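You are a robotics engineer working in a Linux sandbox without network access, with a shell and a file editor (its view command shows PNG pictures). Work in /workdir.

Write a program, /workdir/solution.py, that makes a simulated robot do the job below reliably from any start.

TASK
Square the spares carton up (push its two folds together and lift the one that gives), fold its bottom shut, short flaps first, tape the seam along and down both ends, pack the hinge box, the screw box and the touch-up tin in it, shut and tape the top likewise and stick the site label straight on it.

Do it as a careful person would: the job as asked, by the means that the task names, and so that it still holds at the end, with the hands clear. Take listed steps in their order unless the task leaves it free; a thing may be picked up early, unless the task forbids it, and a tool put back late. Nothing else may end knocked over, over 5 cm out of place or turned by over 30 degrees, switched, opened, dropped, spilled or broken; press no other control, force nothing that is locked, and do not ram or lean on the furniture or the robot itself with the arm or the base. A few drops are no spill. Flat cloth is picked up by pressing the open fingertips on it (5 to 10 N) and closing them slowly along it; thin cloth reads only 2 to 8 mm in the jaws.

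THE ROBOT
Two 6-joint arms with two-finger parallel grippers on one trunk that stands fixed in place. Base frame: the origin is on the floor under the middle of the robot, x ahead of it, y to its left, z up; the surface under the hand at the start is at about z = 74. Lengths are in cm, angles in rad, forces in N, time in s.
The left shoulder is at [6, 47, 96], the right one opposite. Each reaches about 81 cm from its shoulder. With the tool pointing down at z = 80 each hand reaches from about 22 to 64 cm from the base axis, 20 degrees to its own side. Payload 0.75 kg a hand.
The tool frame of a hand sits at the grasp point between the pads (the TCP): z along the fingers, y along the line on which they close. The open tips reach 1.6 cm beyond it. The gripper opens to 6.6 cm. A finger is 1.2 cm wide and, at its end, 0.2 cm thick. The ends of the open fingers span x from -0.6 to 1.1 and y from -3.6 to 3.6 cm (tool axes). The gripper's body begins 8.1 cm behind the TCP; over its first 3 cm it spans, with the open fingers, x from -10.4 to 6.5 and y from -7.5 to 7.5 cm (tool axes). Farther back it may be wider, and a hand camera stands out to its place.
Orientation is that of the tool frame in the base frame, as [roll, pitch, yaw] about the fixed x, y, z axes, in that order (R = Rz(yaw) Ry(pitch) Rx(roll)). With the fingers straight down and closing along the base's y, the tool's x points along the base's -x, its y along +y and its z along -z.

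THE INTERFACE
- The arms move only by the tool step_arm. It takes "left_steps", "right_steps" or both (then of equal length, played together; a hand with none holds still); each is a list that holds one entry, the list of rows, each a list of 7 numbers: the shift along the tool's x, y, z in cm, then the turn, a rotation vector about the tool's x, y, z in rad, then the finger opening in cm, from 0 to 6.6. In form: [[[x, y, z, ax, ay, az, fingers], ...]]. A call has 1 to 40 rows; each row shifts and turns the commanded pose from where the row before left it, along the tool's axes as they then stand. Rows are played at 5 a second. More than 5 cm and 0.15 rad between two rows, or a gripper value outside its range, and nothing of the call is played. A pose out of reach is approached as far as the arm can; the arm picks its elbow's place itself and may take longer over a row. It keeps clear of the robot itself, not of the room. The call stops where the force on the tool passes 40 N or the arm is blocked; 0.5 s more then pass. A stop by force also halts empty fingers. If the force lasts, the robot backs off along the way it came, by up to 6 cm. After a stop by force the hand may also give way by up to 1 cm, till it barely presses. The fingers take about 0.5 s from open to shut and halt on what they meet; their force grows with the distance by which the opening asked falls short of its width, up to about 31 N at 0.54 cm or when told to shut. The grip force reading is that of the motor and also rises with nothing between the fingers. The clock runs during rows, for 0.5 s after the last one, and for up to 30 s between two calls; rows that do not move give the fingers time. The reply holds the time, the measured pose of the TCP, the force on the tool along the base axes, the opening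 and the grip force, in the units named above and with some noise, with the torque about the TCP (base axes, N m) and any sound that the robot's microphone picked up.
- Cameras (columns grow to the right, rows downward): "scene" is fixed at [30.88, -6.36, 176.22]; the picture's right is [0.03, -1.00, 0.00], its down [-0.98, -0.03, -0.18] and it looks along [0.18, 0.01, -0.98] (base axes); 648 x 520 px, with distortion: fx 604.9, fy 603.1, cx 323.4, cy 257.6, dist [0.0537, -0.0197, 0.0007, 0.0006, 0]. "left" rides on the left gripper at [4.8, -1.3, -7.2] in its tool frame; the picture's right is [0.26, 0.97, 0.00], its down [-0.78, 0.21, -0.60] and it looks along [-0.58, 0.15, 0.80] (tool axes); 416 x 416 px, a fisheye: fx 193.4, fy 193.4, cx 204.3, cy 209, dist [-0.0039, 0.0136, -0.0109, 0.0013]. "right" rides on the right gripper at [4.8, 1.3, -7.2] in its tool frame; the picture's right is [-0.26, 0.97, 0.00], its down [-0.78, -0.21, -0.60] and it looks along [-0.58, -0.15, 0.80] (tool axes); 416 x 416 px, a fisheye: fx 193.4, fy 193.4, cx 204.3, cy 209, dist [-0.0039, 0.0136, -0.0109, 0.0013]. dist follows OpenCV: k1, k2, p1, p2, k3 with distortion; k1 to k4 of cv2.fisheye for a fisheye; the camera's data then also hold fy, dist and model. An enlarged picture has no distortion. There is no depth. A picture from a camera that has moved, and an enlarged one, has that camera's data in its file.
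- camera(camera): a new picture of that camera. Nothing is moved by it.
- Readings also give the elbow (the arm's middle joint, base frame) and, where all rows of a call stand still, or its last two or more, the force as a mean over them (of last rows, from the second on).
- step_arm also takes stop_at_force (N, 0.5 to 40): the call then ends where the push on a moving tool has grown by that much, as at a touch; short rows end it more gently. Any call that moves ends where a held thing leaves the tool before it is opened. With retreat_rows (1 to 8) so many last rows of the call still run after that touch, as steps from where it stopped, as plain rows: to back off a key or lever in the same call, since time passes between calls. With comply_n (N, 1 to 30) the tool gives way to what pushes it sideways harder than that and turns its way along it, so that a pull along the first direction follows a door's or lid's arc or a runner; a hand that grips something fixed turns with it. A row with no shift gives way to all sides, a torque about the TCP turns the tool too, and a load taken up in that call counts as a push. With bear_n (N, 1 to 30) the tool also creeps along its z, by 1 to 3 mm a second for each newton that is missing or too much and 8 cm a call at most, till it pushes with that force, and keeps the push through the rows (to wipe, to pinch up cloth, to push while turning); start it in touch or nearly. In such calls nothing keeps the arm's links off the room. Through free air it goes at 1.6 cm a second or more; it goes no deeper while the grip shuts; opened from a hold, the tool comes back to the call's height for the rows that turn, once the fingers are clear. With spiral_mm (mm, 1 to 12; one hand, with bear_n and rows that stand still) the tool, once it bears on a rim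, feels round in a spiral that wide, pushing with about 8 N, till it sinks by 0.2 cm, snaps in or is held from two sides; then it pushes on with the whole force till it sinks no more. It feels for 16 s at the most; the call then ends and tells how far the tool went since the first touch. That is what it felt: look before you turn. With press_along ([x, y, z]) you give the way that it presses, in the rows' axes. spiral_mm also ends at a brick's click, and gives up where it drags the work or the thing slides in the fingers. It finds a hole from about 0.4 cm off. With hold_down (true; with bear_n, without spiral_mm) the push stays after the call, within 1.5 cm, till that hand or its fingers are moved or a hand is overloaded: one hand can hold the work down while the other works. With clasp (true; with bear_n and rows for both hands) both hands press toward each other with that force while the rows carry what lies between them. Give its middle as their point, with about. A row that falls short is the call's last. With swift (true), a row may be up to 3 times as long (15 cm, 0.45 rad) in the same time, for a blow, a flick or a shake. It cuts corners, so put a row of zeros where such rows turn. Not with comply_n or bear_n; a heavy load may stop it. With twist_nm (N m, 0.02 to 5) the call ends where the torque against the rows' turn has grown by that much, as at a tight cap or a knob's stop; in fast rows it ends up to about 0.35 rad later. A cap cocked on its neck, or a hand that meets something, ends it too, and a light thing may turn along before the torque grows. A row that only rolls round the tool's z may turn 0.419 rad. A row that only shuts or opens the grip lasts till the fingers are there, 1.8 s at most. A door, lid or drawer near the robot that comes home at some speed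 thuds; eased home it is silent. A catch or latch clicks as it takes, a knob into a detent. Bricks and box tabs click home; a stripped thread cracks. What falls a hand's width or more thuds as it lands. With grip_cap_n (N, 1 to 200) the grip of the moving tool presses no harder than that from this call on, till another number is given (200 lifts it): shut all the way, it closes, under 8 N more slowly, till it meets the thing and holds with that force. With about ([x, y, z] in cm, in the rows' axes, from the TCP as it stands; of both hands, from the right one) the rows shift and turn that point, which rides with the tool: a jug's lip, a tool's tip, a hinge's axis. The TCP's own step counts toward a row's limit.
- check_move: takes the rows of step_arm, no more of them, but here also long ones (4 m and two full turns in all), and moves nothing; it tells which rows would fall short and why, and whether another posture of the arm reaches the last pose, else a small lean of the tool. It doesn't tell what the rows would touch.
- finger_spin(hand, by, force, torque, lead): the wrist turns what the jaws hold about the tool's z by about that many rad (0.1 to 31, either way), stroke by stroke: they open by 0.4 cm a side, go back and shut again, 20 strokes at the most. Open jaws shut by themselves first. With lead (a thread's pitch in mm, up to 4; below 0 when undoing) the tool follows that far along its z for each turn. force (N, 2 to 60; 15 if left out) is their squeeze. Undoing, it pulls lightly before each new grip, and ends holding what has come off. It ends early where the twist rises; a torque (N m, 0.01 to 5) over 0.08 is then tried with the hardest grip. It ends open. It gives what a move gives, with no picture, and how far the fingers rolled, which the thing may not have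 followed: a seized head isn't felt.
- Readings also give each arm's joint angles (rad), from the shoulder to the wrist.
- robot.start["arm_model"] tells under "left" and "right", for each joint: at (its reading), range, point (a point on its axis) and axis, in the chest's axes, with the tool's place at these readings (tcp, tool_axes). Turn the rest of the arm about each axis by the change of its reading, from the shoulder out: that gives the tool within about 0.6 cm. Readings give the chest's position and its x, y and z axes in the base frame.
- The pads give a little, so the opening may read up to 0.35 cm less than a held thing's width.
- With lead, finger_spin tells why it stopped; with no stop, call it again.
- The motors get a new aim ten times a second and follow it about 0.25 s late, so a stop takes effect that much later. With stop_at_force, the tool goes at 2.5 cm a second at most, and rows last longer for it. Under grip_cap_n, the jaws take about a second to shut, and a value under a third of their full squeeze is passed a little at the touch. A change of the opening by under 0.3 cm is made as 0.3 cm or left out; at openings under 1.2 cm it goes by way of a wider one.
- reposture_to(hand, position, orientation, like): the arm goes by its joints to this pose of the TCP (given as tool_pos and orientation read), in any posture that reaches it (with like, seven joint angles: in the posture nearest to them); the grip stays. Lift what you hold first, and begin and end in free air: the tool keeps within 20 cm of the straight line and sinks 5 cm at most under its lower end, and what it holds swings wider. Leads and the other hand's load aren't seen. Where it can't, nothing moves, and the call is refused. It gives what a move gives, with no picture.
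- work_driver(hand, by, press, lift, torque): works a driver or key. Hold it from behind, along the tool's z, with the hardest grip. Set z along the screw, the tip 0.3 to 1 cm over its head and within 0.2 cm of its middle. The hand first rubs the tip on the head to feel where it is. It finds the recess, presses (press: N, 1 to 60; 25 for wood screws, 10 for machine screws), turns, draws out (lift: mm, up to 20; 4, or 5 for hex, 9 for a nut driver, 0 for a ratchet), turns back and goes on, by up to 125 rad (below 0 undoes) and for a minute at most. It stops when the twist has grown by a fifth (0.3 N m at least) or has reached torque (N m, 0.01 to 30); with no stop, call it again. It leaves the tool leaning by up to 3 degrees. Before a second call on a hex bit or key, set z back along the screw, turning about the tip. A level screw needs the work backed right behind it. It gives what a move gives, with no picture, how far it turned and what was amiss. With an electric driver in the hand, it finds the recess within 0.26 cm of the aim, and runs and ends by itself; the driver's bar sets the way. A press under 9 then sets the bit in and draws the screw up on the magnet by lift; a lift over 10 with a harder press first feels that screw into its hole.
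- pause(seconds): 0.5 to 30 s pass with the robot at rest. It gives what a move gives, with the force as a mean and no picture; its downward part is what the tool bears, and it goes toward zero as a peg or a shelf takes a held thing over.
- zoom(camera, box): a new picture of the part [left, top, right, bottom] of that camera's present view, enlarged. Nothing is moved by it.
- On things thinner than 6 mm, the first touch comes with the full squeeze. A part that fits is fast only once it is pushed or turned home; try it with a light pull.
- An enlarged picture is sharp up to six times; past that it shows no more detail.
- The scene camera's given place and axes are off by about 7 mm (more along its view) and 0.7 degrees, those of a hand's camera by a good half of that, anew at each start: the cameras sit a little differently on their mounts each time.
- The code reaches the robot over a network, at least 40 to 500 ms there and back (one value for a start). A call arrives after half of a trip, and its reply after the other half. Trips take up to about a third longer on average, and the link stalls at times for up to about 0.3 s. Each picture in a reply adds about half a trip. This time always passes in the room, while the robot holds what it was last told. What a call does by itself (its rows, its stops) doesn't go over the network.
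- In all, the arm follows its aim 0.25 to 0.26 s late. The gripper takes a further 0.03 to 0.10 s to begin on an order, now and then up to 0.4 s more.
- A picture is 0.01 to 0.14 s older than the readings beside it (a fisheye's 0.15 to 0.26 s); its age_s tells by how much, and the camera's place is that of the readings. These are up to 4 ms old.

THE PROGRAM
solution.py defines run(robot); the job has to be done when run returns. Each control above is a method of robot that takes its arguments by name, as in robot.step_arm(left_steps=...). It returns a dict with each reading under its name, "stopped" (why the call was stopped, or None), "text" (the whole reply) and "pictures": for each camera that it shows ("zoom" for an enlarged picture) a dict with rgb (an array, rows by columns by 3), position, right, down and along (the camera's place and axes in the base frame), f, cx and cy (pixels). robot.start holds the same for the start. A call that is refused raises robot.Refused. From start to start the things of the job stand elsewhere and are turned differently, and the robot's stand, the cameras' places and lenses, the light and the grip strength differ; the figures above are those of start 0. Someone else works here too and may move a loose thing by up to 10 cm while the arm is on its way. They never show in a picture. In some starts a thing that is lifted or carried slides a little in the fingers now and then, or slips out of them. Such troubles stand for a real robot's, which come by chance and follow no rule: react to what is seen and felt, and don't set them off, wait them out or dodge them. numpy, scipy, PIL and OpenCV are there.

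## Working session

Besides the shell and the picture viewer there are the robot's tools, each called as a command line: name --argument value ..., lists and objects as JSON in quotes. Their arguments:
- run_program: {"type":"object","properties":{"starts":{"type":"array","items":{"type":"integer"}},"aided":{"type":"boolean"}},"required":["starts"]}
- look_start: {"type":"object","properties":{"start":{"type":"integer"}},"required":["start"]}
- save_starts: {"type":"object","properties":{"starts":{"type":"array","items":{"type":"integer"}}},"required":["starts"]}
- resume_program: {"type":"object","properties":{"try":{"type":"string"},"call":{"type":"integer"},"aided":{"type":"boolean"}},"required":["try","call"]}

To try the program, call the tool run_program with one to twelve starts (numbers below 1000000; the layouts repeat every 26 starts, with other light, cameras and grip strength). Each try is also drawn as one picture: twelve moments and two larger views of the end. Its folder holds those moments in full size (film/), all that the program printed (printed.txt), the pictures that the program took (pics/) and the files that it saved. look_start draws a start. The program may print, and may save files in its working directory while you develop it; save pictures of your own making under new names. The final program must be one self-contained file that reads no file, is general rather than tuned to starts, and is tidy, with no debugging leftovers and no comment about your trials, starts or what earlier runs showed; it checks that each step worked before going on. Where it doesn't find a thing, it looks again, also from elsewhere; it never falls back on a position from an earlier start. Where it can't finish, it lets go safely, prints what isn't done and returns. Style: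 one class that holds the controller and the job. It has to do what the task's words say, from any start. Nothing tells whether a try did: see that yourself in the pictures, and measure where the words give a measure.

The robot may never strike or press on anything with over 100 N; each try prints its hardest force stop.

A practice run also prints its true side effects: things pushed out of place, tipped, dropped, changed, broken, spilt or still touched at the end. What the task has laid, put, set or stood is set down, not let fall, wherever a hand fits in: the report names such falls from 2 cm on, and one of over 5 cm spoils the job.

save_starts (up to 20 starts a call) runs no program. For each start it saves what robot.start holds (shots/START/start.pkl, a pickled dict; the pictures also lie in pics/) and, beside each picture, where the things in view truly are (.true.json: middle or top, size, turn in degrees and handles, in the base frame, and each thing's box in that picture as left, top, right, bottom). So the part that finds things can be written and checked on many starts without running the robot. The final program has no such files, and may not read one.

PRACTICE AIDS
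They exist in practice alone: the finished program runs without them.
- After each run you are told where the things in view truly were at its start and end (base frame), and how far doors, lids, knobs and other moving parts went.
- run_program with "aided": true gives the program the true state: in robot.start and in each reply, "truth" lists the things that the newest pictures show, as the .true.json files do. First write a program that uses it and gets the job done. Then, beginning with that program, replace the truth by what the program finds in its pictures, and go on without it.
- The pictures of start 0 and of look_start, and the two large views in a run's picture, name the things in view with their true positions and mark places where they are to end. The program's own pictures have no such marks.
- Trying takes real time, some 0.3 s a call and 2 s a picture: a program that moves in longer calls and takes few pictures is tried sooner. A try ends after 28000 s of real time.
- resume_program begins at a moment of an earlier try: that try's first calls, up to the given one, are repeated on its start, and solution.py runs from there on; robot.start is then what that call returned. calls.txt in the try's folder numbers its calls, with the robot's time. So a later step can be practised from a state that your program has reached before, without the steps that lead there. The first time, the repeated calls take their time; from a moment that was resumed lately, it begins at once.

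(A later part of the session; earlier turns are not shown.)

```bash
cd /workdir/src; cat 30_vision.py 40_motion.py 45_planning.py
```

```text
# ---------------------------------------------------------------- pictures

def camera_pose(picture):
    R = Rotation.from_matrix(np.column_stack([picture['right'], picture['down'], picture['along']]))
    return pose(picture['position'], R.as_matrix())


def project(picture, eye, points):
    """The pixels at which a camera at the pose eye sees these points."""
    d = (np.asarray(points, float) - eye[:3, 3]) @ eye[:3, :3]
    x, y, z = d[..., 0], d[..., 1], d[..., 2]
    if picture.get('model') == 'fisheye':
        r = np.hypot(x, y) + 1e-9
        angle = np.arctan2(r, z)
        scale = angle * np.polyval([*picture['dist'][::-1], 1], np.minimum(angle, 1.3) ** 2) / r
        x, y = x * scale, y * scale
    else:
        x, y = x / z, y / z
        k1, k2, p1, p2, k3 = picture.get('dist', np.zeros(5))
        r2 = np.minimum(x * x + y * y, 1.5)
        scale = 1 + r2 * (k1 + r2 * (k2 + r2 * k3))
        x, y = x * scale + 2 * p1 * x * y + p2 * (r2 + 2 * x * x), y * scale + 2 * p2 * x * y + p1 * (r2 + 2 * y * y)
    return np.stack([picture['cx'] + picture['f'] * x, picture['cy'] + picture.get('fy', picture['f']) * y], axis=-1)


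def sample(image, pixels):
    """The image's values at these pixels, 0 outside it."""
    pixels = np.float32(pixels)
    return cv2.remap(image, pixels[..., 0], pixels[..., 1], cv2.INTER_LINEAR)


def grid(xs, ys, z):
    return np.stack([*np.meshgrid(xs, ys, indexing='ij'), np.full((len(xs), len(ys)), float(z))], axis=-1)


def ramp(value, low, high):
    return np.clip((value - low) / (high - low), 0, 1)


def table_grey(picture):
    points = grid(np.arange(36, 75), np.arange(-62, 40), TABLE)
    rgb = sample(picture['rgb'], project(picture, camera_pose(picture), points)).reshape(-1, 3) + 1.0
    light = rgb.mean(axis=1)
    plain = (np.abs(rgb[:, 0] - rgb[:, 2]) < 0.34 * light) & (light > 0.55 * np.percentile(light[light > 2], 80))
    return np.float32(np.median(rgb[plain], axis=0))


def colour_maps(picture, grey):
    """How well each pixel fits each of the things' colours, from 0 to 1."""
    rgb = cv2.GaussianBlur(np.float32(picture['rgb']), (0, 0), 0.7) / grey
    r, g, b = rgb.transpose(2, 0, 1) + 0.03
    warm, rosy, light = (r - b) / (r + b), (r - g) / (r + g), rgb.mean(axis=2)
    maps = {'card': ramp(warm, 0.12, 0.22) * ramp(warm, 0.56, 0.48) * ramp(rosy, 0.24, 0.18) * ramp(light, 0.1, 0.2),
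            'orange': ramp(warm, 0.42, 0.55) * ramp(rosy, 0.42, 0.34),
            'red': ramp(rosy, 0.04, 0.14) * ramp(rosy / np.maximum(warm, 0.01), 0.6, 0.8),
            'blue': ramp(warm, -0.04, -0.16) * ramp(light, 0.15, 0.3),
            'green': ramp(rosy, -0.03, -0.08) * ramp(g - b, 0, 0.04),
            'white': ramp(light, 0.95, 1.25) * ramp(np.abs(warm), 0.2, 0.1),
            'pale': ramp(light, 0.55, 1.05),
            'dark': ramp(light, 0.7, 0.5) * ramp(np.abs(warm), 0.3, 0.2),
            'known': np.ones_like(light), 'rgb': rgb}
    maps['paper'] = ramp(light + 3 * warm, 0.8, 1.4) * ramp(warm, 0.25, 0.15)
    maps['face'] = maps['card'] * ramp(light, 0.45, 0.75)
    if picture.get('model') == 'fisheye':
        rows, columns = np.indices(light.shape)
        maps['known'] *= np.hypot(columns - picture['cx'], rows - picture['cy']) < 195
    return maps


def cast(origin, points, parts):
    """The colour that each ray from the origin through the points meets first, '' for none."""
    depth, first = np.full(points.shape[:-1], np.inf), np.full(points.shape[:-1], -1)
    for i, (_, frame, half, rounded) in enumerate(parts):
        start, way = app(inv(frame), origin) / half, (points - origin) @ frame[:3, :3] / half + 1e-9
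        ends = (-1 - start) / way, (1 - start) / way
        near, far = np.minimum(*ends).max(axis=-1), np.maximum(*ends).min(axis=-1)
        hit = (0 < near) & (near < far) & (near < depth)
        if rounded:
            hit &= norm((start + near[..., None] * way)[..., :2]) < 1
        depth[hit], first[hit] = near[hit], i
    return np.array([p[0] for p in parts] + [''])[first]


def hidden(origin, points, balls):
    """Whether one of the balls lies between the origin and each point."""
    way, to = points - origin, balls[:, :3] - origin
    along = way @ to.T / norm(way)[..., None]
    inside = ((to ** 2).sum(axis=1) - along ** 2 < balls[:, 3] ** 2) & (along > 0) & (along < norm(way)[..., None] + 1)
    return inside.any(axis=-1)


def edge_points(half, rounded):
    """Points along a part's edges and the edges' directions, in its own frame and in half sizes."""
    if rounded:
        angles = np.linspace(0, 2 * math.pi, 32, endpoint=False)
        c, s = np.cos(angles), np.sin(angles)
        return np.column_stack([c, s, np.ones(32)]), np.column_stack([-s, c, np.zeros(32)])
    points, directions = [], []
    for axis in np.flatnonzero(half > 0.5):
        steps = np.linspace(-1, 1, int(5 * math.sqrt(half[axis])) + 4)[1:-1]
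        for corner, step in itertools.product(itertools.product((-1, 1), repeat=2), steps):
            if half[2] > 0.05 or corner[1] > 0:
                points.append(np.insert(np.array(corner, float), axis, step))
                directions.append(np.eye(3)[axis])
    return np.array(points), np.array(directions)


def placed_points(parts, index, local):
    frames, halves = (np.array([p[k] for p in parts])[index] for k in (1, 2))
    return np.einsum('nij,nj->ni', frames[:, :3, :3], local * halves) + frames[:, :3, 3]


def outline(view, eye, parts, reach):
    """Matches the outlines of a thing's colours with edges up to reach (cm) away in the picture.

    Gives the parts' numbers, points in their frames, the pixels found for them and the edges' normals there.
    """
    picture, maps, origin = view['picture'], view['maps'], eye[:3, 3]
    marks = [(i, *edge_points(p[2], p[3])) for i, p in enumerate(parts) if p[0] in TRACED]
    index = np.concatenate([[i] * len(points) for i, points, _ in marks])
    local, directions = (np.vstack([m[k] for m in marks]) for k in (1, 2))
    points, colour = placed_points(parts, index, local), np.array([p[0] for p in parts])[index]
    directions = placed_points(parts, index, local + directions) - points
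    directions /= norm(directions)[:, None]
    side = np.cross(directions, points - origin)
    side /= norm(side)[:, None] + 1e-9
    pixel = norm(points - origin) / picture['f']
    offsets = np.column_stack([-2.5 * pixel, -0.2 * pixel, 0.2 * pixel, 2.5 * pixel])
    seen = cast(origin, points[:, None] + offsets[..., None] * side[:, None], parts)
    own = seen == colour[:, None]
    side[own[:, 3]] *= -1
    at = project(picture, eye, points)
    keep = (own[:, 0] == own[:, 1]) & (own[:, 1] != own[:, 2]) & (own[:, 2] == own[:, 3]) & (seen != 'any').all(axis=1)
    keep &= (colour != 'pale') | (seen == 'dark').any(axis=1)
    keep &= (sample(maps['known'], at[None])[0] > 0.9) & ~hidden(origin, points, view['arms'])
    if not keep.any():
        return index[keep], local[keep], at[keep], at[keep], 0
    index, local, points, colour, directions, side, at = (a[keep] for a in (index, local, points, colour, directions, side, at))
    normal = (project(picture, eye, points + 0.05 * directions) - at)[:, ::-1] * [1, -1]
    normal *= np.sign(((project(picture, eye, points + 0.05 * side) - at) * normal).sum(axis=1, keepdims=True)) / norm(normal)[:, None]
    span = np.maximum(reach / pixel[keep], 1.5)[:, None]
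    steps = np.arange(-math.ceil(span.max()) - 3, math.ceil(span.max()) + 3.1, 0.5)
    line = at[:, None] + steps[:, None] * normal[:, None]
    fits = sum(sample(maps[c], line) * (colour == c)[:, None] for c in set(colour))
    dark, known = sample(maps['dark'], line), sample(maps['known'], line)
    drop = (fits[:, :-12] + fits[:, 3:-9] - fits[:, 9:-3] - fits[:, 12:]) / 2 * (known[:, 12:] > 0.9) * (np.abs(steps[6:-6]) <= span)
    drop *= (np.minimum(dark[:, 12:], dark[:, 9:-3]) < 0.5) | (colour == 'pale')[:, None]
    best = (drop - 0.15 * np.abs(steps[6:-6]) / span).argmax(axis=1)
    found = at + steps[6:-6][best][:, None] * normal
    profile = sample(maps['rgb'], found[:, None] + np.linspace(-2.5, 2.5, 11)[:, None] * normal[:, None])
    contrast = profile[:, :1] - profile[:, -1:]
    share = np.clip(((profile - profile[:, -1:]) * contrast).sum(axis=2) / ((contrast ** 2).sum(axis=2) + 1e-6), 0, 1)
    found += ((share.sum(axis=1) - 0.5) / 2 - 2.5)[:, None] * normal
    good = drop[np.arange(len(best)), best] > 0.35
    return index[good], local[good], found[good], normal[good], len(good)


TRACED = ('card', 'face', 'red', 'blue', 'green', 'pale')

SPOT_SPREAD = np.array([3.0, 3, 10, 10, 20, 20, 20, 20])
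ERROR_SPREAD = (np.repeat([0.7, 1.2, 0.012], [2, 1, 3]),  # of the scene camera's place and axes
                np.repeat([0.04, 0.4, 0.006, 0.001, 0.3, 0.5, 0.006], [6, 3, 2, 1, 2, 1, 3]))  # of an arm's joints, footing, camera
NUDGE = 0.001


def nudges(spread):
    return np.vstack([0 * spread, NUDGE * np.diag(spread)])


class Packer:
    """Drives the two soft arms in true space, looks at the work and does the job."""

    def __init__(self, robot):
        self.robot, self.now = robot, robot.start
        self.errors = {'left': np.zeros(18), 'right': np.zeros(18), 'scene': np.zeros(6)}
        self.q = {h: self.joints(h) for h in HANDS}
        self.sent = {h: pose(self.reading(h)[:3, 3], DOWN) for h in HANDS}
        self.jaw = {h: 6.6 for h in HANDS}
        self.trail = {h: np.zeros(6) for h in HANDS}
        self.sag = {h: np.zeros(6) for h in HANDS}
        self.push = {h: np.zeros(3) for h in HANDS}
        self.load = {h: NO_LOAD for h in HANDS}
        self.obstacles = dict(STAND)
        self.grey, self.spots, self.stations = {}, {}, {}
        self.edges, self.zone, self.grip_on_gun = None, np.zeros((0, 4)), GRIP
        self.heard = ''

    # ------------------------------------------------------------ readings

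    def call(self, name, **arguments):
        try:
            reply = getattr(self.robot, name)(**arguments)
        except self.robot.Refused as refusal:
            raise RuntimeError(f'{name} was refused: {refusal}')
        if 'left_tool_pos' in reply:
            self.now = reply
        self.heard += ''.join(line for line in reply['text'].split('\n') if 'heard' in line)
        return reply

    def reading(self, hand):
        return pose(self.now[hand + '_tool_pos'], Rotation.from_euler('xyz', self.now[hand + '_orientation']).as_matrix())

    def motors(self, hand):
        rough = np.delete(self.now[hand + '_joint angles'], 2)
        return ik_near(hand, self.reading(hand), rough)[0] if abs(rough[4]) > 0.1 and rough[2] > 0.3 else rough

    def joints(self, hand):
        return self.motors(hand) + self.errors[hand][:6]

    def place(self, hand, q):
        return footing(hand, self.errors[hand]) @ fk(hand, q)

    def tool(self, hand):
        return self.place(hand, self.joints(hand))

    def aim(self, hand):
        return self.place(hand, self.q[hand])

    def width(self, hand):
        return self.now[hand + '_gripper_width']

    # ------------------------------------------------------------ moving

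    def room(self, hand, q):
        """How far the nearest joint is from its stop."""
        motors = q - self.errors[hand][:6]
        return min((motors - LIMITS[:, 0]).min(), (LIMITS[:, 1] - motors).min())

    def posture(self, hand, T, flipped=False, near=None):
        T = inv(footing(hand, self.errors[hand])) @ T
        q, spare = ik(hand, T, flipped) if near is None else ik_near(hand, T, near)
        if spare < 0.3 or self.room(hand, q) < 0.03:
            raise RuntimeError(f'the {hand} hand cannot reach {T[:3, 3].round()}')
        return q

    def rows(self, keys, pushes, speed):
        """For each hand, rows of joint angles and push that run through its key poses (straight) or key postures."""
        paths = {h: [np.r_[self.q[h], self.push[h]]] for h in keys}
        for i in range(max(map(len, keys.values()))):
            count, excess = 1, 2
            while excess > 1.001:
                parts, excess = {}, 0
                for h in keys:
                    goal, q, push = keys[h][min(i, len(keys[h]) - 1)], paths[h][-1][:6], paths[h][-1][6:]
                    qs = [q]
                    for t in np.arange(1, count + 1) / count:
                        qs.append(q + (goal - q) * t if goal.ndim == 1 else self.posture(h, blend(self.place(h, q), goal, t), near=qs[-1]))
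                    final = fk(h, qs[-1])[:3, :3].T @ pushes[h][min(i, len(pushes[h]) - 1)] if h in pushes else push
                    parts[h] = np.hstack([qs, np.linspace(push, final, count + 1)])[1:]
                    excess = max(excess, norm(final - push) / count / 2.5)
                    for a, b in zip(qs, qs[1:]):
                        step, turn = apart(fk(h, a), fk(h, b))
                        excess = max(excess, step / min(speed / 5, 3.8), turn / min(speed / 60, 0.115), np.abs(b - a).max() / 0.2)
                if count > 300:
                    raise RuntimeError('a path runs through a singular posture')
                count = max(count + 1, math.ceil(count * excess))
            for h in keys:
                paths[h] += list(parts[h])
        return paths

    def order(self, hand, row, change):
        """The pose to ask for so that the soft arm comes to rest at the row's joint angles with the row's push."""
        q, load = row[:6], self.load[hand]
        self.trail[hand] = np.clip(self.trail[hand] + change[:6] / 0.003, -1, 1)
        down = TRAIL_DOWN + np.eye(6)[1] * 0.028 * max(0.0, math.sin(q[1] + CRANK + 0.1))
        friction = self.trail[hand] * np.where(self.trail[hand] > 0, TRAIL_UP, down)
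        bend = give(hand, q, row[6:], load['point']) + give(hand, q, load['weight'] * fk(hand, q)[2, :3], load['middle'])
        return fk(hand, q - self.errors[hand][:6] - self.sag[hand] + bend + friction)

    def move(self, left=None, right=None, speed=18.0, jaws=None, push=None, wait=0, **options):
        """Moves through poses or postures; push gives the force that each hand is to exert at each of them."""
        keys = {h: [k] if isinstance(k, np.ndarray) else list(k) for h, k in zip(HANDS, (left, right)) if k is not None}
        pushes = {h: np.atleast_2d(force) for h, force in (push or {}).items()}
        for h in [*(jaws or {}), *pushes]:
            keys.setdefault(h, [self.q[h]])
        paths = {h: path + path[-1:] * wait for h, path in self.rows(keys, pushes, speed).items()}
        self.jaw.update(jaws or {})
        total = min(map(len, paths.values())) - 1
        for first in range(0, total, 40):
            last = min(total, first + 40)
            orders, steps = {h: [self.sent[h]] for h in paths}, {h + '_steps': [[]] for h in paths}
            for (h, path), i in itertools.product(paths.items(), range(first, last)):
                A, B = orders[h][-1], self.order(h, path[i + 1], path[i + 1] - path[i])
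                step, turn = apart(A, B)
                orders[h].append(blend(A, B, 1 / max(1, step / 4.95, turn / 0.149)))
                D = inv(A) @ orders[h][-1]
                steps[h + '_steps'][0].append(np.r_[D[:3, 3], rotvec(D[:3, :3]), self.jaw[h]].tolist())
            reply = self.call('step_arm', **steps, **options)
            if reply['stopped'] or 'out of reach' in reply['text']:
                self.catch_up(reply['text'], orders)
                raise RuntimeError('a move ended early: ' + (reply['stopped'] or 'out of reach'))
            for h, path in paths.items():
                self.sent[h], self.q[h], self.push[h] = orders[h][-1], path[last][:6], path[last][6:]

    def catch_up(self, text, orders):
        """Finds out where the commands stand after a call that ended early."""
        for h in HANDS:
            here = self.reading(h)
            if 'now the measured one' in text:
                self.sent[h] = here
            elif h in orders:
                way = [blend(A, B, t) for A, B in zip(orders[h], orders[h][1:]) for t in np.linspace(0, 1, 11)]
                self.sent[h] = min(way, key=lambda T: np.dot(apart(T, here), (1, 3)))
            else:
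                continue
            self.q[h], self.push[h] = self.joints(h), np.zeros(3)

    def grip(self, hands, width, **options):
        self.move(jaws={h: width for h in hands}, wait=3, **options)

    def relax(self, *hands):
        self.move(push={h: np.zeros(3) for h in hands})

    def settle(self, *hands):
        """In free air: takes what the hands are off their aim out of the moves that follow."""
        for h in hands:
            self.sag[h] = np.clip(self.sag[h] + self.joints(h) - self.q[h], -0.04, 0.04)

    def reposture(self, hand, q):
        """Goes by the joints; after it the robot's command is known exactly."""
        motors = q - self.errors[hand][:6]
        T = fk(hand, motors)
        reply = self.call('reposture_to', hand=hand, position=T[:3, 3].tolist(), like=np.insert(motors, 2, 0).tolist(),
                          orientation=Rotation.from_matrix(T[:3, :3]).as_euler('xyz').tolist())
        if reply['stopped']:
            self.catch_up(reply['text'], {hand: [self.reading(hand)] * 2})
            raise RuntimeError('a move ended early: ' + reply['stopped'])
        self.sent[hand], self.q[hand] = T, q

    # ------------------------------------------------------------ finding a free way

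    def balls(self, hand, q, jaw=None, load=None):
        T, elbow, wrist = links(hand, q)
        own = np.vstack([hand_balls(hand, self.jaw[hand] if jaw is None else jaw), (load or self.load[hand])['balls']])
        forearm = np.column_stack([np.linspace(wrist, elbow, 8), np.full(8, 3.6)])
        return carried(footing(hand, self.errors[hand]), np.vstack([carried(T, own), forearm]))

    def route(self, hand, goal, jaw, margin=2.5):
        """Postures up to the goal that keep clear of everything known, less so only near a tight start or end."""
        start, other = self.q[hand], self.balls(OTHER[hand], self.q[OTHER[hand]])
        low, high = LIMITS.T + self.errors[hand][:6] + [[0.1], [-0.1]]
        (low if goal[4] > 0 else high)[4] = math.copysign(0.25, goal[4])

        def body(q):
            return self.balls(hand, q, jaw)

        def distances(balls):
            return np.array([gap_between(balls, other)] + [gap(balls, o) for o in self.obstacles.values()])

        ends = [(body(q), distances(body(q)) - 0.25) for q in (start, goal)]

        def free(q):
            balls = body(q)
            need = np.min([slack + 0.2 * norm((balls - end)[:, :3]).max() for end, slack in ends], axis=0)
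            return np.all(distances(balls) >= np.minimum(need, margin))

        def clear(a, b):
            count = math.ceil((norm((body(a) - body(b))[:, :3]).max() + 5 * np.abs(a - b).max()) / 1.5) + 1
            return all(free(a + (b - a) * i / count) for i in sorted(range(1, count + 1), key=lambda i: i * 0.618 % 1))

        def tree(q):
            T = fk(hand, q)
            ways = [[q]]
            for step in (-4 * T[:3, 2], -8 * T[:3, 2], 6 * Z, 12 * Z, 22 * Z, 8 * Z - 5 * T[:3, 2],
                         8 * unit(shoulder(hand) - T[:3, 3]) - 8 * T[:3, 2]):
                out, spare = ik_near(hand, shifted(T, step), q)
                if spare > 1 and np.all(out > low) and np.all(out < high) and clear(q, out):
                    ways.append([q, out])
            return ways

        def shortcut(way):
            if len(way) == 1:
                return []
            i = next(i for i in range(len(way) - 1, 0, -1) if i == 1 or clear(way[0], way[i]))
            return [way[i]] + shortcut(way[i:])

        if clear(start, goal):
            return [goal]
        trees, random = (tree(start), tree(goal)), np.random.default_rng(0)
        for a, b in sorted(itertools.product(*trees), key=lambda pair: np.abs(pair[0][-1] - pair[1][-1]) @ SWEEP):
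            if clear(a[-1], b[-1]):
                return shortcut(a + b[::-1])
        for i in range(1500):
            aim = np.clip(start + random.random() * (goal - start) + random.normal(0, 0.25 + i / 1500, 6), low, high)
            way = min(trees[i % 2], key=lambda w: np.abs(w[-1] - aim) @ SWEEP)
            new = way[-1] + (aim - way[-1]) * min(1, 25 / (np.abs(way[-1] - aim) @ SWEEP))
            if clear(way[-1], new):
                trees[i % 2].append(way + [new])
                for rest in sorted(trees[1 - i % 2], key=lambda w: np.abs(w[-1] - new) @ SWEEP)[:2]:
                    if clear(new, rest[-1]):
                        return shortcut((way + [new] + rest[::-1])[::-1 if i % 2 else 1])
        raise RuntimeError(f'no free way for the {hand} hand')

    def travel(self, hand, goal, jaw=None, **options):
        """Goes through free air to a pose or posture, round all that is known."""
        goal = goal if goal.ndim == 1 else self.posture(hand, goal)
        jaw = self.jaw[hand] if jaw is None else jaw
        if goal[4] * self.q[hand][4] < 0:
            roll, bend = (goal + self.q[hand])[[3, 5]] / 2, 0.3 * np.sign(goal[4])
            self.travel(hand, np.array([0.35, -0.6, 2.1, roll[0], -bend, roll[1]]), jaw)
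            self.reposture(hand, np.array([0.35, -0.6, 2.1, roll[0], bend, roll[1]]))
        self.sag[hand] = np.zeros(6)
        self.move(**{hand: self.route(hand, goal, max(jaw, self.jaw[hand]))}, jaws={hand: jaw}, **options)


    # ------------------------------------------------------------ planning

    def trace(self, script):
        """Follows a script on paper: the postures for its free steps, what each pose has to spare (cm) and the balls that it sweeps."""
        postures, spares, swept = {}, [], []
        for hand in HANDS:
            runs, jaw, load = [], self.jaw[hand], self.load[hand]
            for number, step in enumerate(script):
                jaw, poses = step.get('jaws', {}).get(hand, jaw), step.get(hand, [])
                for T in [poses] if isinstance(poses, np.ndarray) else poses:
                    load = step.get('load', load)
                    if step.get('free') or not runs:
                        runs.append((number, []))
                    runs[-1][1].append((inv(footing(hand, self.errors[hand])) @ T, jaw, load))
            for number, run in runs:
                qs, spare = self.chain(hand, [T for T, _, _ in run], 0)
                if min(spare) < 1:
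                    qs, spare = max((qs, spare), self.chain(hand, [T for T, _, _ in run], 1), key=lambda option: np.minimum(option[1], 1).sum())
                postures[number], spares = qs[0], spares + spare
                swept += [self.balls(hand, q, jaw, load) for q, (_, jaw, load) in zip(qs, run)]
        for points in (step['passes'] for step in script if 'passes' in step):
            swept.append(np.column_stack([points, np.zeros(len(points))]))
        return postures, spares, swept

    def chain(self, hand, poses, flipped):
        qs, spare = [ik(hand, poses[0], flipped)[0]], []
        for T in poses:
            q, reach = ik_near(hand, T, qs[-1])
            qs.append(q)
            spare.append(min(reach + 0.3, 25 * self.room(hand, q), (-20 if flipped else 20) * q[4] - 3))
        return qs[1:], spare

    def margins(self, script, names):
        """All that a script has to spare: in reach, from these obstacles and on the table's top."""
        _, spares, swept = self.trace(script)
        starts, balls = np.cumsum([0] + [len(b) for b in swept[:-1]]), np.vstack(swept)
        clear = np.min([gaps(balls, self.obstacles[name]) for name in names if name in self.obstacles], axis=0)
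        support = [step['rests'][:, 0].min() - self.edges[0] + 3.5 for step in script if 'rests' in step]
        return np.r_[spares, np.minimum.reduceat(clear, starts), support]

    def arrange(self, script, usual):
        """The values (x, y, yaw, ...) near the usual ones that leave the script most room."""
        def values(x):
            return np.array(usual) + (x - 10) * np.array([2, 2, 4, 2, 2, 2])[:len(x)]

        def shortfalls(x):
            return np.r_[np.maximum(0, 2 - self.margins(script(values(x)), FIXED)) ** 1.5, 0.1 * (x - 10)]
        results = []
        for first in ((0, 0), (-2, -2), (0, -3), (-1, 2)):
            results.append(least_squares(shortfalls, 10 + np.pad(first, (0, len(usual) - 2)), diff_step=0.003, x_scale=0.1,
                                         xtol=0.003, ftol=0.02, max_nfev=12))
            if results[-1].fun.max() < 2.5:
                break
        return values(min(results, key=lambda result: result.cost).x)

    def choose(self, script, options, names):
        """The first of the options that leaves the script room enough, else the one that leaves most; and that room."""
        best = (None, -99)
        for option in options:
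            best = max(best, (option, self.margins(script(*option), names).min()), key=lambda pair: pair[1])
            if best[1] > 0.8:
                break
        return best

    def play(self, script):
        postures, spares, _ = self.trace(script)
        if min(spares, default=1) < 0.6:
            raise RuntimeError('the work is out of reach')
        for number, step in enumerate(script):
            self.heard = ''
            if step.get('free'):
                hand = 'left' if 'left' in step else 'right'
                self.travel(hand, postures[number], step.get('jaws', {}).get(hand))
            else:
                self.move(**{key: value for key, value in step.items() if key not in ('passes', 'rests', 'holding', 'sound')})
            if any(not 0.05 < self.width(hand) < 0.9 for hand in step.get('holding', ())):
                raise RuntimeError('a flap is not in the jaws')
            if step.get('sound', '') not in self.heard:
                raise RuntimeError('the tape did not ' + step['sound'])
```

```bash
cd /workdir/src; cat 50_seeing.py 55_finding.py 60_job.py
```

```text
    # ------------------------------------------------------------ looking

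    def view(self, camera, picture):
        """A picture with what is needed to measure in it."""
        if camera not in self.grey:
            self.grey[camera] = table_grey(picture)
        arms = [self.balls(h, self.joints(h), self.width(h)) for h in HANDS if h != camera]
        if camera in HANDS:
            arms.append(carried(self.tool(camera), finger_balls(self.width(camera)) * [1, 1, 1, 1.35]))
        view = {'camera': camera, 'picture': picture, 'maps': colour_maps(picture, self.grey[camera]),
                'arms': np.vstack(arms), 'mount': camera_pose(picture)}
        if camera in HANDS:
            view.update(motors=self.motors(camera), mount=inv(self.reading(camera)) @ view['mount'])
        return view

    def look(self, camera):
        return self.view(camera, self.call('camera', camera=camera)['pictures'][camera])

    def eye(self, view, error=None):
        """Where the camera of a view truly was."""
        camera = view['camera']
        error = self.errors[camera] if error is None else error
        T = view['mount'] @ offset(error[-6:])
        return footing(camera, error) @ fk(camera, view['motors'] + error[:6]) @ T if camera in HANDS else T

    def overhead(self, views, points, colours):
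        """The colours' maps at these points, blended from all views, and the weight that each view has at each point."""
        sums, weights = dict.fromkeys(colours, 0), []
        for view in views:
            eye = self.eye(view)
            pixels, way = project(view['picture'], eye, points), eye[:3, 3] - points
            weight = sample(view['maps']['known'], pixels) * ramp(way[..., 2] / norm(way), 0.55, 0.9) * (way @ eye[:3, 2] < 0)
            weights.append(weight * ~hidden(eye[:3, 3], points, view['arms']) * np.minimum(view['picture']['f'] / norm(way), 10))
            for c in colours:
                sums[c] = sums[c] + (sample(view['maps'][c], pixels).T * weights[-1].T).T
        return {c: np.float32(sums[c].T / (sum(weights).T + 0.05)).T for c in colours}, np.array(weights)

    def table_edge(self, views, points, contrast):
        """The first row of these points on the table's plane at which the table ends in a straight line, or the view does."""
        maps, weights = self.overhead(views, points, ['rgb'])
        usable = (weights.sum(axis=0) > 1) & (np.abs(app(inv(placed(self.spots['flat'])), points) + 8.5 * Y) > (16, 23, 1)).any(axis=-1)
        change = np.ma.masked_array(maps['rgb'][4:] - maps['rgb'][:-4], np.dstack([~(usable[4:] & usable[:-4])] * 3))
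        strength = norm(np.ma.median(change, axis=1).filled(1))
        return points[3 + np.argmax(np.r_[strength, 1] > contrast), 0]

    def match(self, views, name, spot, reach, turns):
        """The best match of a thing within reach (cm) of a spot and at these turns from it: its score, up to 1, and its spot."""
        parts = shape(name, spot)
        height = max(p[1][2, 3] for p in parts)
        radius = max(norm(p[1][:2, 3] - spot[:2]) + norm(p[2]) for p in parts) + 2
        step = max(0.3, radius / 50)
        inner, outer = (np.arange(-int(r / step), int(r / step) + 1) * step for r in (radius, radius + reach))
        maps, weights = self.overhead(views, grid(spot[0] + outer, spot[1] + outer, height), {p[0] for p in parts} - {'any'})
        unseen = np.float32(0.35 * ramp(weights.sum(axis=0), 0.5, 0))
        origin = np.average([self.eye(view)[:3, 3] for view in views], axis=0, weights=weights.sum(axis=(1, 2)) + 1e-9)
        best = (-1, spot)
        for turn in turns:
            turned = np.r_[spot[:2], spot[2] + turn, spot[3:]]
            seen, score = cast(origin, grid(spot[0] + inner, spot[1] + inner, height), shape(name, turned)), 0
            for colour, values in maps.items():
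                inside = seen == colour
                around = (cv2.blur(np.float32(inside), (9, 9)) > 0.1) & ~inside & (seen != 'any')
                template = np.float32(inside / max(1, inside.sum()) - around / max(1, around.sum()))
                score = score + cv2.matchTemplate(values + unseen, template, cv2.TM_CCORR) / len(maps)
            where = np.array(np.unravel_index(score.argmax(), score.shape))
            if score.max() > best[0]:
                best = (float(score.max()), np.r_[turned[:2] + (where - (len(score) - 1) / 2) * step, turned[2:]])
        return best

    def fit(self, views, spots, reaches, calibrate=False):
        """Moves the things (and the cameras' and joints' errors) till their outlines lie on those in the views.

        Gives the spots, and for each thing the share of its outline that was found there.
        """
        state = {name: np.array(spot, float) for name, spot in spots.items()}
        prior = {name: (spot.copy(), SPOT_SPREAD[:len(spot)]) for name, spot in state.items()}
        for camera in {view['camera'] for view in views} if calibrate else ():
            state[camera] = self.errors[camera].copy()
            prior[camera] = (0, ERROR_SPREAD[camera in HANDS])
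        ends = np.cumsum([0] + [len(x) for x in state.values()])
        columns = {key: slice(a, b) for key, a, b in zip(state, ends, ends[1:])}
        for reach in reaches:
            bodies = {name: [shape(name, state[name] + d) for d in nudges(prior[name][1])] for name in spots}
            slopes, misses, noise, names, sought = [], [], [], [], dict.fromkeys(spots, 0)
            for view in views:
                camera, picture = view['camera'], view['picture']
                eyes = [self.eye(view, state[camera] + d) for d in nudges(prior[camera][1])] if calibrate else [self.eye(view)]
                for name, body in bodies.items():
                    index, local, found, normal, count = outline(view, eyes[0], body[0], reach)
                    sought[name] += count
                    if len(index) < 4:
                        continue
                    points = [placed_points(parts, index, local) for parts in body]
                    slope = np.zeros((len(index), ends[-1]))
                    for key, pairs in ((name, [(eyes[0], p) for p in points]), (camera, [(e, points[0]) for e in eyes])):
                        miss = np.column_stack([((project(picture, *pair) - found) * normal).sum(axis=1) for pair in pairs])
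                        if key in columns:
                            slope[:, columns[key]] = (miss[:, 1:] - miss[:, :1]) / NUDGE
                    pixel = norm(points[0] - eyes[0][:3, 3]) / picture['f']
                    slopes.append(slope), misses.append(miss[:, 0]), noise.append(np.hypot(0.4, max(0.06, reach / 5) / pixel))
                    names += [name] * len(index)
            if not names:
                return spots, dict.fromkeys(spots, 0.0)
            noise = np.concatenate(noise)
            slope, miss = np.vstack(slopes) / noise[:, None], np.concatenate(misses) / noise
            drift, step = np.concatenate([(state[key] - prior[key][0]) / prior[key][1] for key in state]), np.zeros(ends[-1])
            for _ in range(8):
                weighted = slope.T / (1 + (miss + slope @ step) ** 2) / 6
                step = -np.linalg.solve(weighted @ slope + np.eye(ends[-1]), weighted @ miss + drift)
            for key in state:
                state[key] += step[columns[key]] * prior[key][1]
        for camera in state.keys() - spots.keys():
            if camera in HANDS:
                self.q[camera] = self.q[camera] + (state[camera] - self.errors[camera])[:6]
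            self.errors[camera] = state[camera]
        close = np.array(names)[np.abs(miss + slope @ step) < 2]
        return {name: state[name] for name in spots}, {name: (close == name).sum() / max(sought[name], 12) for name in spots}

    # ------------------------------------------------------------ finding the things

    def note(self, name, spot):
        self.spots[name] = np.array(spot, float)
        self.obstacles['carton' if name in CARTON else name] = bulk(name, spot)

    def find(self, name, views, reach=12, search=False):
        """Looks for a thing where it was last seen, then within reach (cm) of there; tells whether it was found."""
        spot = self.spots[name]
        for wide in (search, True)[search:]:
            if wide:
                spot = self.match(views, name, self.spots[name], reach, TURNS.get(name, range(-24, 25, 6)))[1]
            spots, shares = self.fit(views, {name: spot}, (2, 1.2, 0.7, 0.4, 0.3))
            if shares[name] > 0.3:
                self.note(name, spots[name])
                return True
        return False

    def withdraw(self, *hands):
        for hand in hands or HANDS:
            self.travel(hand, REST, speed=25)

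    def view_from_above(self, hand, place):
        """A picture of a place on the table, by a hand's camera."""
        way = np.r_[place[:2], 104] - shoulder(hand)
        heading, distance = math.degrees(math.atan2(way[1], way[0])), np.clip(norm(way), 25, 46)
        R = Rz(heading) @ DOWN @ Ry(10 - min(norm(way) - distance, 30))
        self.travel(hand, pose(shoulder(hand) + distance * unit(way) + 8 * Z * ('carton' in self.obstacles), R), wait=2)
        return self.look(hand)

    def locate(self, name, guess=None, reach=12):
        """Finds a thing with the scene camera or, failing that, with a hand's camera as well."""
        if guess is not None:
            self.note(name, guess)
        views = [self.look('scene')]
        if not self.find(name, views, reach):
            hand = 'left' if self.spots[name][1] > -20 else 'right'
            self.withdraw(hand)
            if not self.find(name, [self.look('scene'), self.view_from_above(hand, self.spots[name])], 2 * reach):
                raise RuntimeError(f'the {name} {"carton " * (name in CARTON)}is not to be seen')
        return self.spots[name]

    def sights(self, hand, target):
        """Postures, as unlike as can be, from which a hand's camera sees the target."""
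        found, random = [], np.random.default_rng(0)
        heading, other = math.degrees(math.atan2(*(target - shoulder(hand))[1::-1])), self.balls(OTHER[hand], self.q[OTHER[hand]])
        for _ in range(600):
            wrist = shoulder(hand) + Rz(heading + random.uniform(-35, 35)) @ [random.uniform(28, 56), 0, random.uniform(4, 30)]
            R = axes(target - wrist, -Rz(heading)[:, 0]) @ Rz(random.uniform(-100, 100)) @ Ry(random.uniform(-5, 30)) @ Rx(random.uniform(-25, 25))
            q, spare = ik(hand, pose(wrist + HAND * R[:, 2], R))
            if spare > 2 and self.room(hand, q) > 0.3 and q[4] > 0.4:
                balls = self.balls(hand, q)
                if min(gap(balls, obstacle) for obstacle in self.obstacles.values()) > 3 and gap_between(balls, other) > 5:
                    found.append(q)
        chosen = [self.q[hand]]
        for _ in range(9):
            chosen.append(max(found, key=lambda q: norm((q - np.array(chosen)) * [2, 2, 2, 1, 1.5, 0.7]).min()))
        for i in range(1, 9):
            chosen[i:] = sorted(chosen[i:], key=lambda q: np.abs(q - chosen[i - 1]).max())
        return chosen[1:]

    def survey(self):
        """Looks at the bench from many sides, to find all things and how far the joints and cameras are off."""
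        self.obstacles['unknown'] = block(pose([60, 0, 78]), [200, 200, 12]) + block(pose([80, -15, 90]), [40, 80, 26])
        self.spots = {name: np.array(middle, float) for name, (middle, _) in SEARCH.items()}
        for hand in HANDS:
            self.travel(hand, REST)
            self.reposture(hand, REST)
        views = [self.look('scene')]
        if not self.find('flat', views, SEARCH['flat'][1], True):
            self.locate('flat')
        first = self.spots['flat']
        for hand in HANDS:
            for q in self.sights(hand, app(placed(first), [0, -8.5, 1])):
                self.travel(hand, q, wait=2, speed=25)
                views.append(self.look(hand))
            for x, y in ((42, 22), (50, 32)) if hand == 'left' else ((48, -52),):
                self.travel(hand, pose([x, y, 100], DOWN @ Ry(10)), wait=2, speed=25)
                views.append(self.look(hand))
            self.withdraw(hand)
        if norm((self.locate('flat') - first) * [1, 1, 0.3]) > 0.5:
            raise RuntimeError('the carton was moved during the survey')
        spots, shares = self.fit(views, {'flat': first}, (5, 4, 3, 2, 1.2, 0.7, 0.4), calibrate=True)
        if shares['flat'] < 0.3:
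            raise RuntimeError('the views do not agree')
        self.note('flat', spots['flat'])
        for name, (_, reach) in SEARCH.items():
            if name != 'flat' and not self.find(name, views, reach, True):
                self.locate(name, reach=reach)
        for name, spot in self.fit(views, self.spots, (0.7, 0.4, 0.3), calibrate=True)[0].items():
            self.note(name, spot)
        front = self.table_edge(views, grid(np.arange(39, 19, -0.25), np.arange(-60, 30, 0.5), TABLE), 0.07)[0]
        left = self.table_edge(views, grid(np.arange(front + 2, 72, 0.5), np.arange(24, 50, 0.25), TABLE).swapaxes(0, 1), 0.2)[1]
        self.edges = (front, left)
        del self.obstacles['unknown']

    # ------------------------------------------------------------ making room

    def plan(self):
        """Chooses where on this bench each part of the work is done."""
        def shutting(state, spot):
            rim = placed(spot, RIM[state])
            standing = dict(rests=hull(placed(spot), 0, 0), passes=hull(placed(spot), 18, 0))
            return tucking(rim, 68) + closing(rim) + taping(rim, GRIP) + [standing] + (labelling(rim) if state == 'upright' else [])

        def starting(state, spot):
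            return creasing(placed(spot, RIM[state]), DEEPEST[state]) + carrying(state, spot, at['shut', state], 1.2)
        at = self.stations
        for name, script, usual in (
                (('shut', 'inverted'), lambda spot: shutting('inverted', spot), (42, -11, 160)),
                (('shut', 'upright'), lambda spot: shutting('upright', spot), (44, -10, 158)),
                ('square', squaring, (44.5, np.clip(self.spots['flat'][1], -14, -6), 0)),
                (('crease', 'inverted'), lambda v: standing_up(np.r_[at['square'], 76], v[3:], v[:3])[4:] + starting('inverted', v), (39, -2, 90, 38, -2, 1)),
                ('flip', lambda spot: sliding(at['shut', 'inverted'], spot)[3:] + flipping(spot, spot), (40, -10, 180)),
                (('crease', 'upright'), lambda spot: carrying('upright', at['flip'], spot, 1.2) + starting('upright', spot), (40, -2, 90))):
            at[name] = self.arrange(script, usual)
            self.reserve(script(at[name]))

    def reserve(self, script):
        """Adds what a script sweeps near the table to the zone that is kept free of the goods."""
        balls = np.vstack([self.zone, *self.trace(script)[2]])
        self.zone = balls[balls[:, 2] - balls[:, 3] < TABLE + 7]

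    def make_room(self):
        """Sets aside the goods that lie in the way of the work."""
        def crowding():
            return [name for name in GOODS if name in self.obstacles and gap(self.zone, self.obstacles[name]) < 1.5]
        for _ in range(6):
            if not crowding():
                return
            name = max(crowding(), key=lambda name: min(1, self.best_hold(name, (0, 18))[1]))
            hold = self.pick(name, (0, 18))
            spot = self.parking(name, hold)
            self.put(name, placed(spot, TABLE + 0.15) @ hold, 8)
            self.note(name, spot)
            self.find(name, [self.look('left')], 5)
        raise RuntimeError('the goods are still in the way')

    def parking(self, name, hold):
        """A free spot, not far off, for the thing in the left hand."""
        def worth(spot):
            outline = app(placed(spot), ring)
            balls = np.column_stack([outline, np.zeros(len(outline))])
            room = min(outline[:, 0].min() - self.edges[0], self.edges[1] - outline[:, 1].max(), gap(self.zone, bulk(name, spot)) - 1.5,
                       *(gap(balls, self.obstacles[other]) - 2 for other in ('label', 'carton', *GOODS) if other in self.obstacles))
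            return min(room, 2.5) - 0.02 * norm((spot - self.spots[name])[:2])
        ring = np.array(list(itertools.product((-0.5, 0, 0.5), (-0.5, 0.5), [0.5]))) * GOODS[name]
        spots = [np.array(spot) for spot in itertools.product(np.arange(self.edges[0] + 4, 62, 2), np.arange(self.edges[1] - 4.5, 12, -2), (0, 90))]
        options = [(spot + [0, 0, turn],) for spot in sorted(spots, key=worth, reverse=True)[:15] for turn in (0, 180)]
        return self.choose(lambda spot: setting_down(placed(spot) @ hold, 8), options, self.obstacles.keys() - {'table'})[0][0]

    def best_hold(self, name, pitches):
        """The hold on one of the goods and the way to lift it that keep clear of all else, and the room that they leave."""
        spot, length = self.spots[name], GOODS[name][0]
        away = -2.5 * Rz(self.spots['label'][2])[:, 0]
        turns = range(0, 360, 30) if name == 'tin' else (0, 180)
        turns = sorted(turns, key=lambda turn: abs(wrap(spot[2] + turn + 20)))
        alongs = [0] + [0.28 * (length - 3) * sign for sign in (1, -1) if name != 'tin']
        options = [(goods_hold(along, turn, pitch), draw) for draw in (0 * away, away) for along in alongs for pitch in pitches for turn in turns]
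        return self.choose(lambda hold, draw: taking(name, spot, hold, draw), options, self.obstacles.keys() - {'table', name})

    def hover(self, hand, name, script):
        """Brings a hand over a thing, following it if it has been moved, and gives the rest of the script for taking it."""
        for _ in range(4):
            before = self.spots[name]
            self.play(script()[:1])
            self.settle(hand)
            if not self.find(name, [self.look(hand)]):
                self.withdraw(hand)
                self.locate(name)
            elif norm((self.spots[name] - before) * [1, 1, 0.1]) < 1.5:
                return script()[1:]
        raise RuntimeError(f'the {name} does not lie still')

    def pick(self, name, pitches):
        """Takes one of the goods with the left hand; gives the hand's pose in the thing's frame."""
        def script():
            chosen[:] = self.best_hold(name, pitches)[0]
            return taking(name, self.spots[name], *chosen)
        chosen = []
        *grasp, lift = self.hover('left', name, script)
        self.play(grasp)
        if abs(self.width('left') - GOODS[name][1] + 0.1) > 0.45:
            raise RuntimeError(f'the {name} is not in the jaws')
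        hold = inv(placed(self.spots[name])) @ self.tool('left')
        del self.obstacles[name]
        self.load['left'] = goods_load(name, hold)
        self.play([lift])
        return hold

    def put(self, name, T, height):
        script = setting_down(T, height)
        self.play(script[:1])
        self.settle('left')
        self.play(script[1:3])
        self.load['left'] = NO_LOAD
        self.play(script[3:])

    # ------------------------------------------------------------ the job

    def bring_flat(self):
        """Brings the flat carton to where both hands can square it."""
        station = self.stations['square']
        enough = min(1, self.margins(squaring(station), FIXED).min() - 0.7)
        for _ in range(6):
            spot = self.locate('flat')
            if self.margins(squaring(spot), FIXED).min() > enough or norm((spot - station) * [1, 1, 0.3]) < 1.2:
                return
            goal, script = station, shifting(spot, station)
            if self.margins(script, FIXED).min() < min(0.5, enough):
                goal = np.r_[self.arrange(lambda place: shifting(np.r_[place, spot[2]], station), station[:2]), spot[2]]
                script = dragging(spot, goal)
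            self.reserve(script)
            self.make_room()
            self.play(script)
            self.note('flat', goal)
            self.withdraw()
        raise RuntimeError('the flat carton does not follow the hands')

    def square_up(self):
        self.bring_flat()
        self.make_room()
        spot = self.locate('flat')
        self.play(levering(spot, 0.3, 20) + raising(spot))
        self.note('lying', np.r_[spot, 76])
        self.withdraw()
        if self.locate('lying')[3] < 55:
            raise RuntimeError('the carton did not stay open')

    def stand_up(self):
        station, spot = self.stations['crease', 'inverted'], self.spots['lying']
        turn = self.arrange(lambda turn: standing_up(spot, turn, station)[4:], station[3:])
        self.play(standing_up(spot, turn, station))
        self.note('inverted', np.r_[station[:3], 90, 0, 0, 0, 0])
        self.withdraw()
        self.locate('inverted')

    def carry(self, state, station):
        spot = self.spots[state]
        self.play(carrying(state, spot, station, 1.2))
        self.note(state, np.r_[station[:3], spot[3:]])
        self.withdraw()
        self.locate(state)

    def fold_shorts(self, state):
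        spot, rest = self.spots[state], 0.56 * (DEEPEST[state] - 9.5)
        self.play(creasing(placed(spot, RIM[state]), DEEPEST[state]))
        self.withdraw()
        self.locate(state, np.r_[spot[:4], rest, rest, spot[6:]])

    def fold_longs(self, state):
        spot = self.spots[state]
        self.play(tucking(placed(spot, RIM[state]), 0.56 * (DEEPEST[state] - 9.5)))
        spot = self.locate(state, np.r_[spot[:4], 82, 82, 0, 35])
        self.play(closing(placed(spot, RIM[state])))
        self.locate(state, np.r_[spot[:3], [90] * 5])

    def take_gun(self):
        def script():
            T = placed(self.spots['gun']) @ GRIP
            return [dict(right=shifted(T, 10 * Z), jaws={'right': 5.5}, free=True), dict(right=[shifted(T, 5 * Z), T], speed=8),
                    dict(jaws={'right': 0}, wait=3, grip_cap_n=200)]
        self.play(self.hover('right', 'gun', script))
        if not 1.6 < self.width('right') < 2.6:
            raise RuntimeError('the gun is not in the jaws')
        self.grip_on_gun = inv(placed(self.spots['gun'])) @ self.tool('right')
        del self.obstacles['gun']
        self.load['right'] = gun_load(self.grip_on_gun)
        self.move(right=shifted(self.aim('right'), 14 * Z), speed=8)

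    def lay_gun_down(self):
        T = placed(self.spots['gun']) @ self.grip_on_gun
        self.travel('right', shifted(T, 10 * Z))
        self.settle('right')
        self.move(right=shifted(T, 0.3 * Z), speed=6)
        self.load['right'] = NO_LOAD
        self.move(right=T)
        self.grip(['right'], 5.5)
        self.move(right=shifted(T, 10 * Z))
        self.note('gun', self.spots['gun'])

    def tape(self, state):
        self.take_gun()
        self.play(taping(placed(self.spots[state], RIM[state]), self.grip_on_gun))
        self.lay_gun_down()
        self.withdraw()
        self.locate(state)

    def turn_over(self):
        station = self.stations['flip']
        self.play(sliding(self.spots['inverted'], station))
        self.note('inverted', np.r_[station, [90] * 5])
        self.withdraw()
        self.play(flipping(self.locate('inverted'), station))
        self.note('upright', np.r_[station, 90, 0, 0, 0, 0])
        self.withdraw()
        self.locate('upright')

    def pack(self, name):
        hold = self.pick(name, (19,))
        along, roll = PLACES[name]
        floor = placed(self.spots['upright'], TABLE + 0.9)
        R = Ry(-roll) @ Rz(-90) @ axes(X * sin(19) - Z * cos(19), -X)
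        T = floor @ pose([along, -1.4, hold[2, 3] * cos(roll) + GOODS[name][1] / 2 * abs(sin(roll))], R)
        self.put(name, T, 22)

    def stick_label(self):
        def script():
            turn = self.choose(lambda turn: peeling(self.spots['label'], turn), [(t,) for t in (0, -15, 15, -30, 30, -45)], ('plate', 'carton'))[0][0]
            return peeling(self.spots['label'], turn)
        self.locate('label')
        self.play(script())
        self.play(labelling(placed(self.spots['upright'], RIM['upright'])))
        self.withdraw()
```

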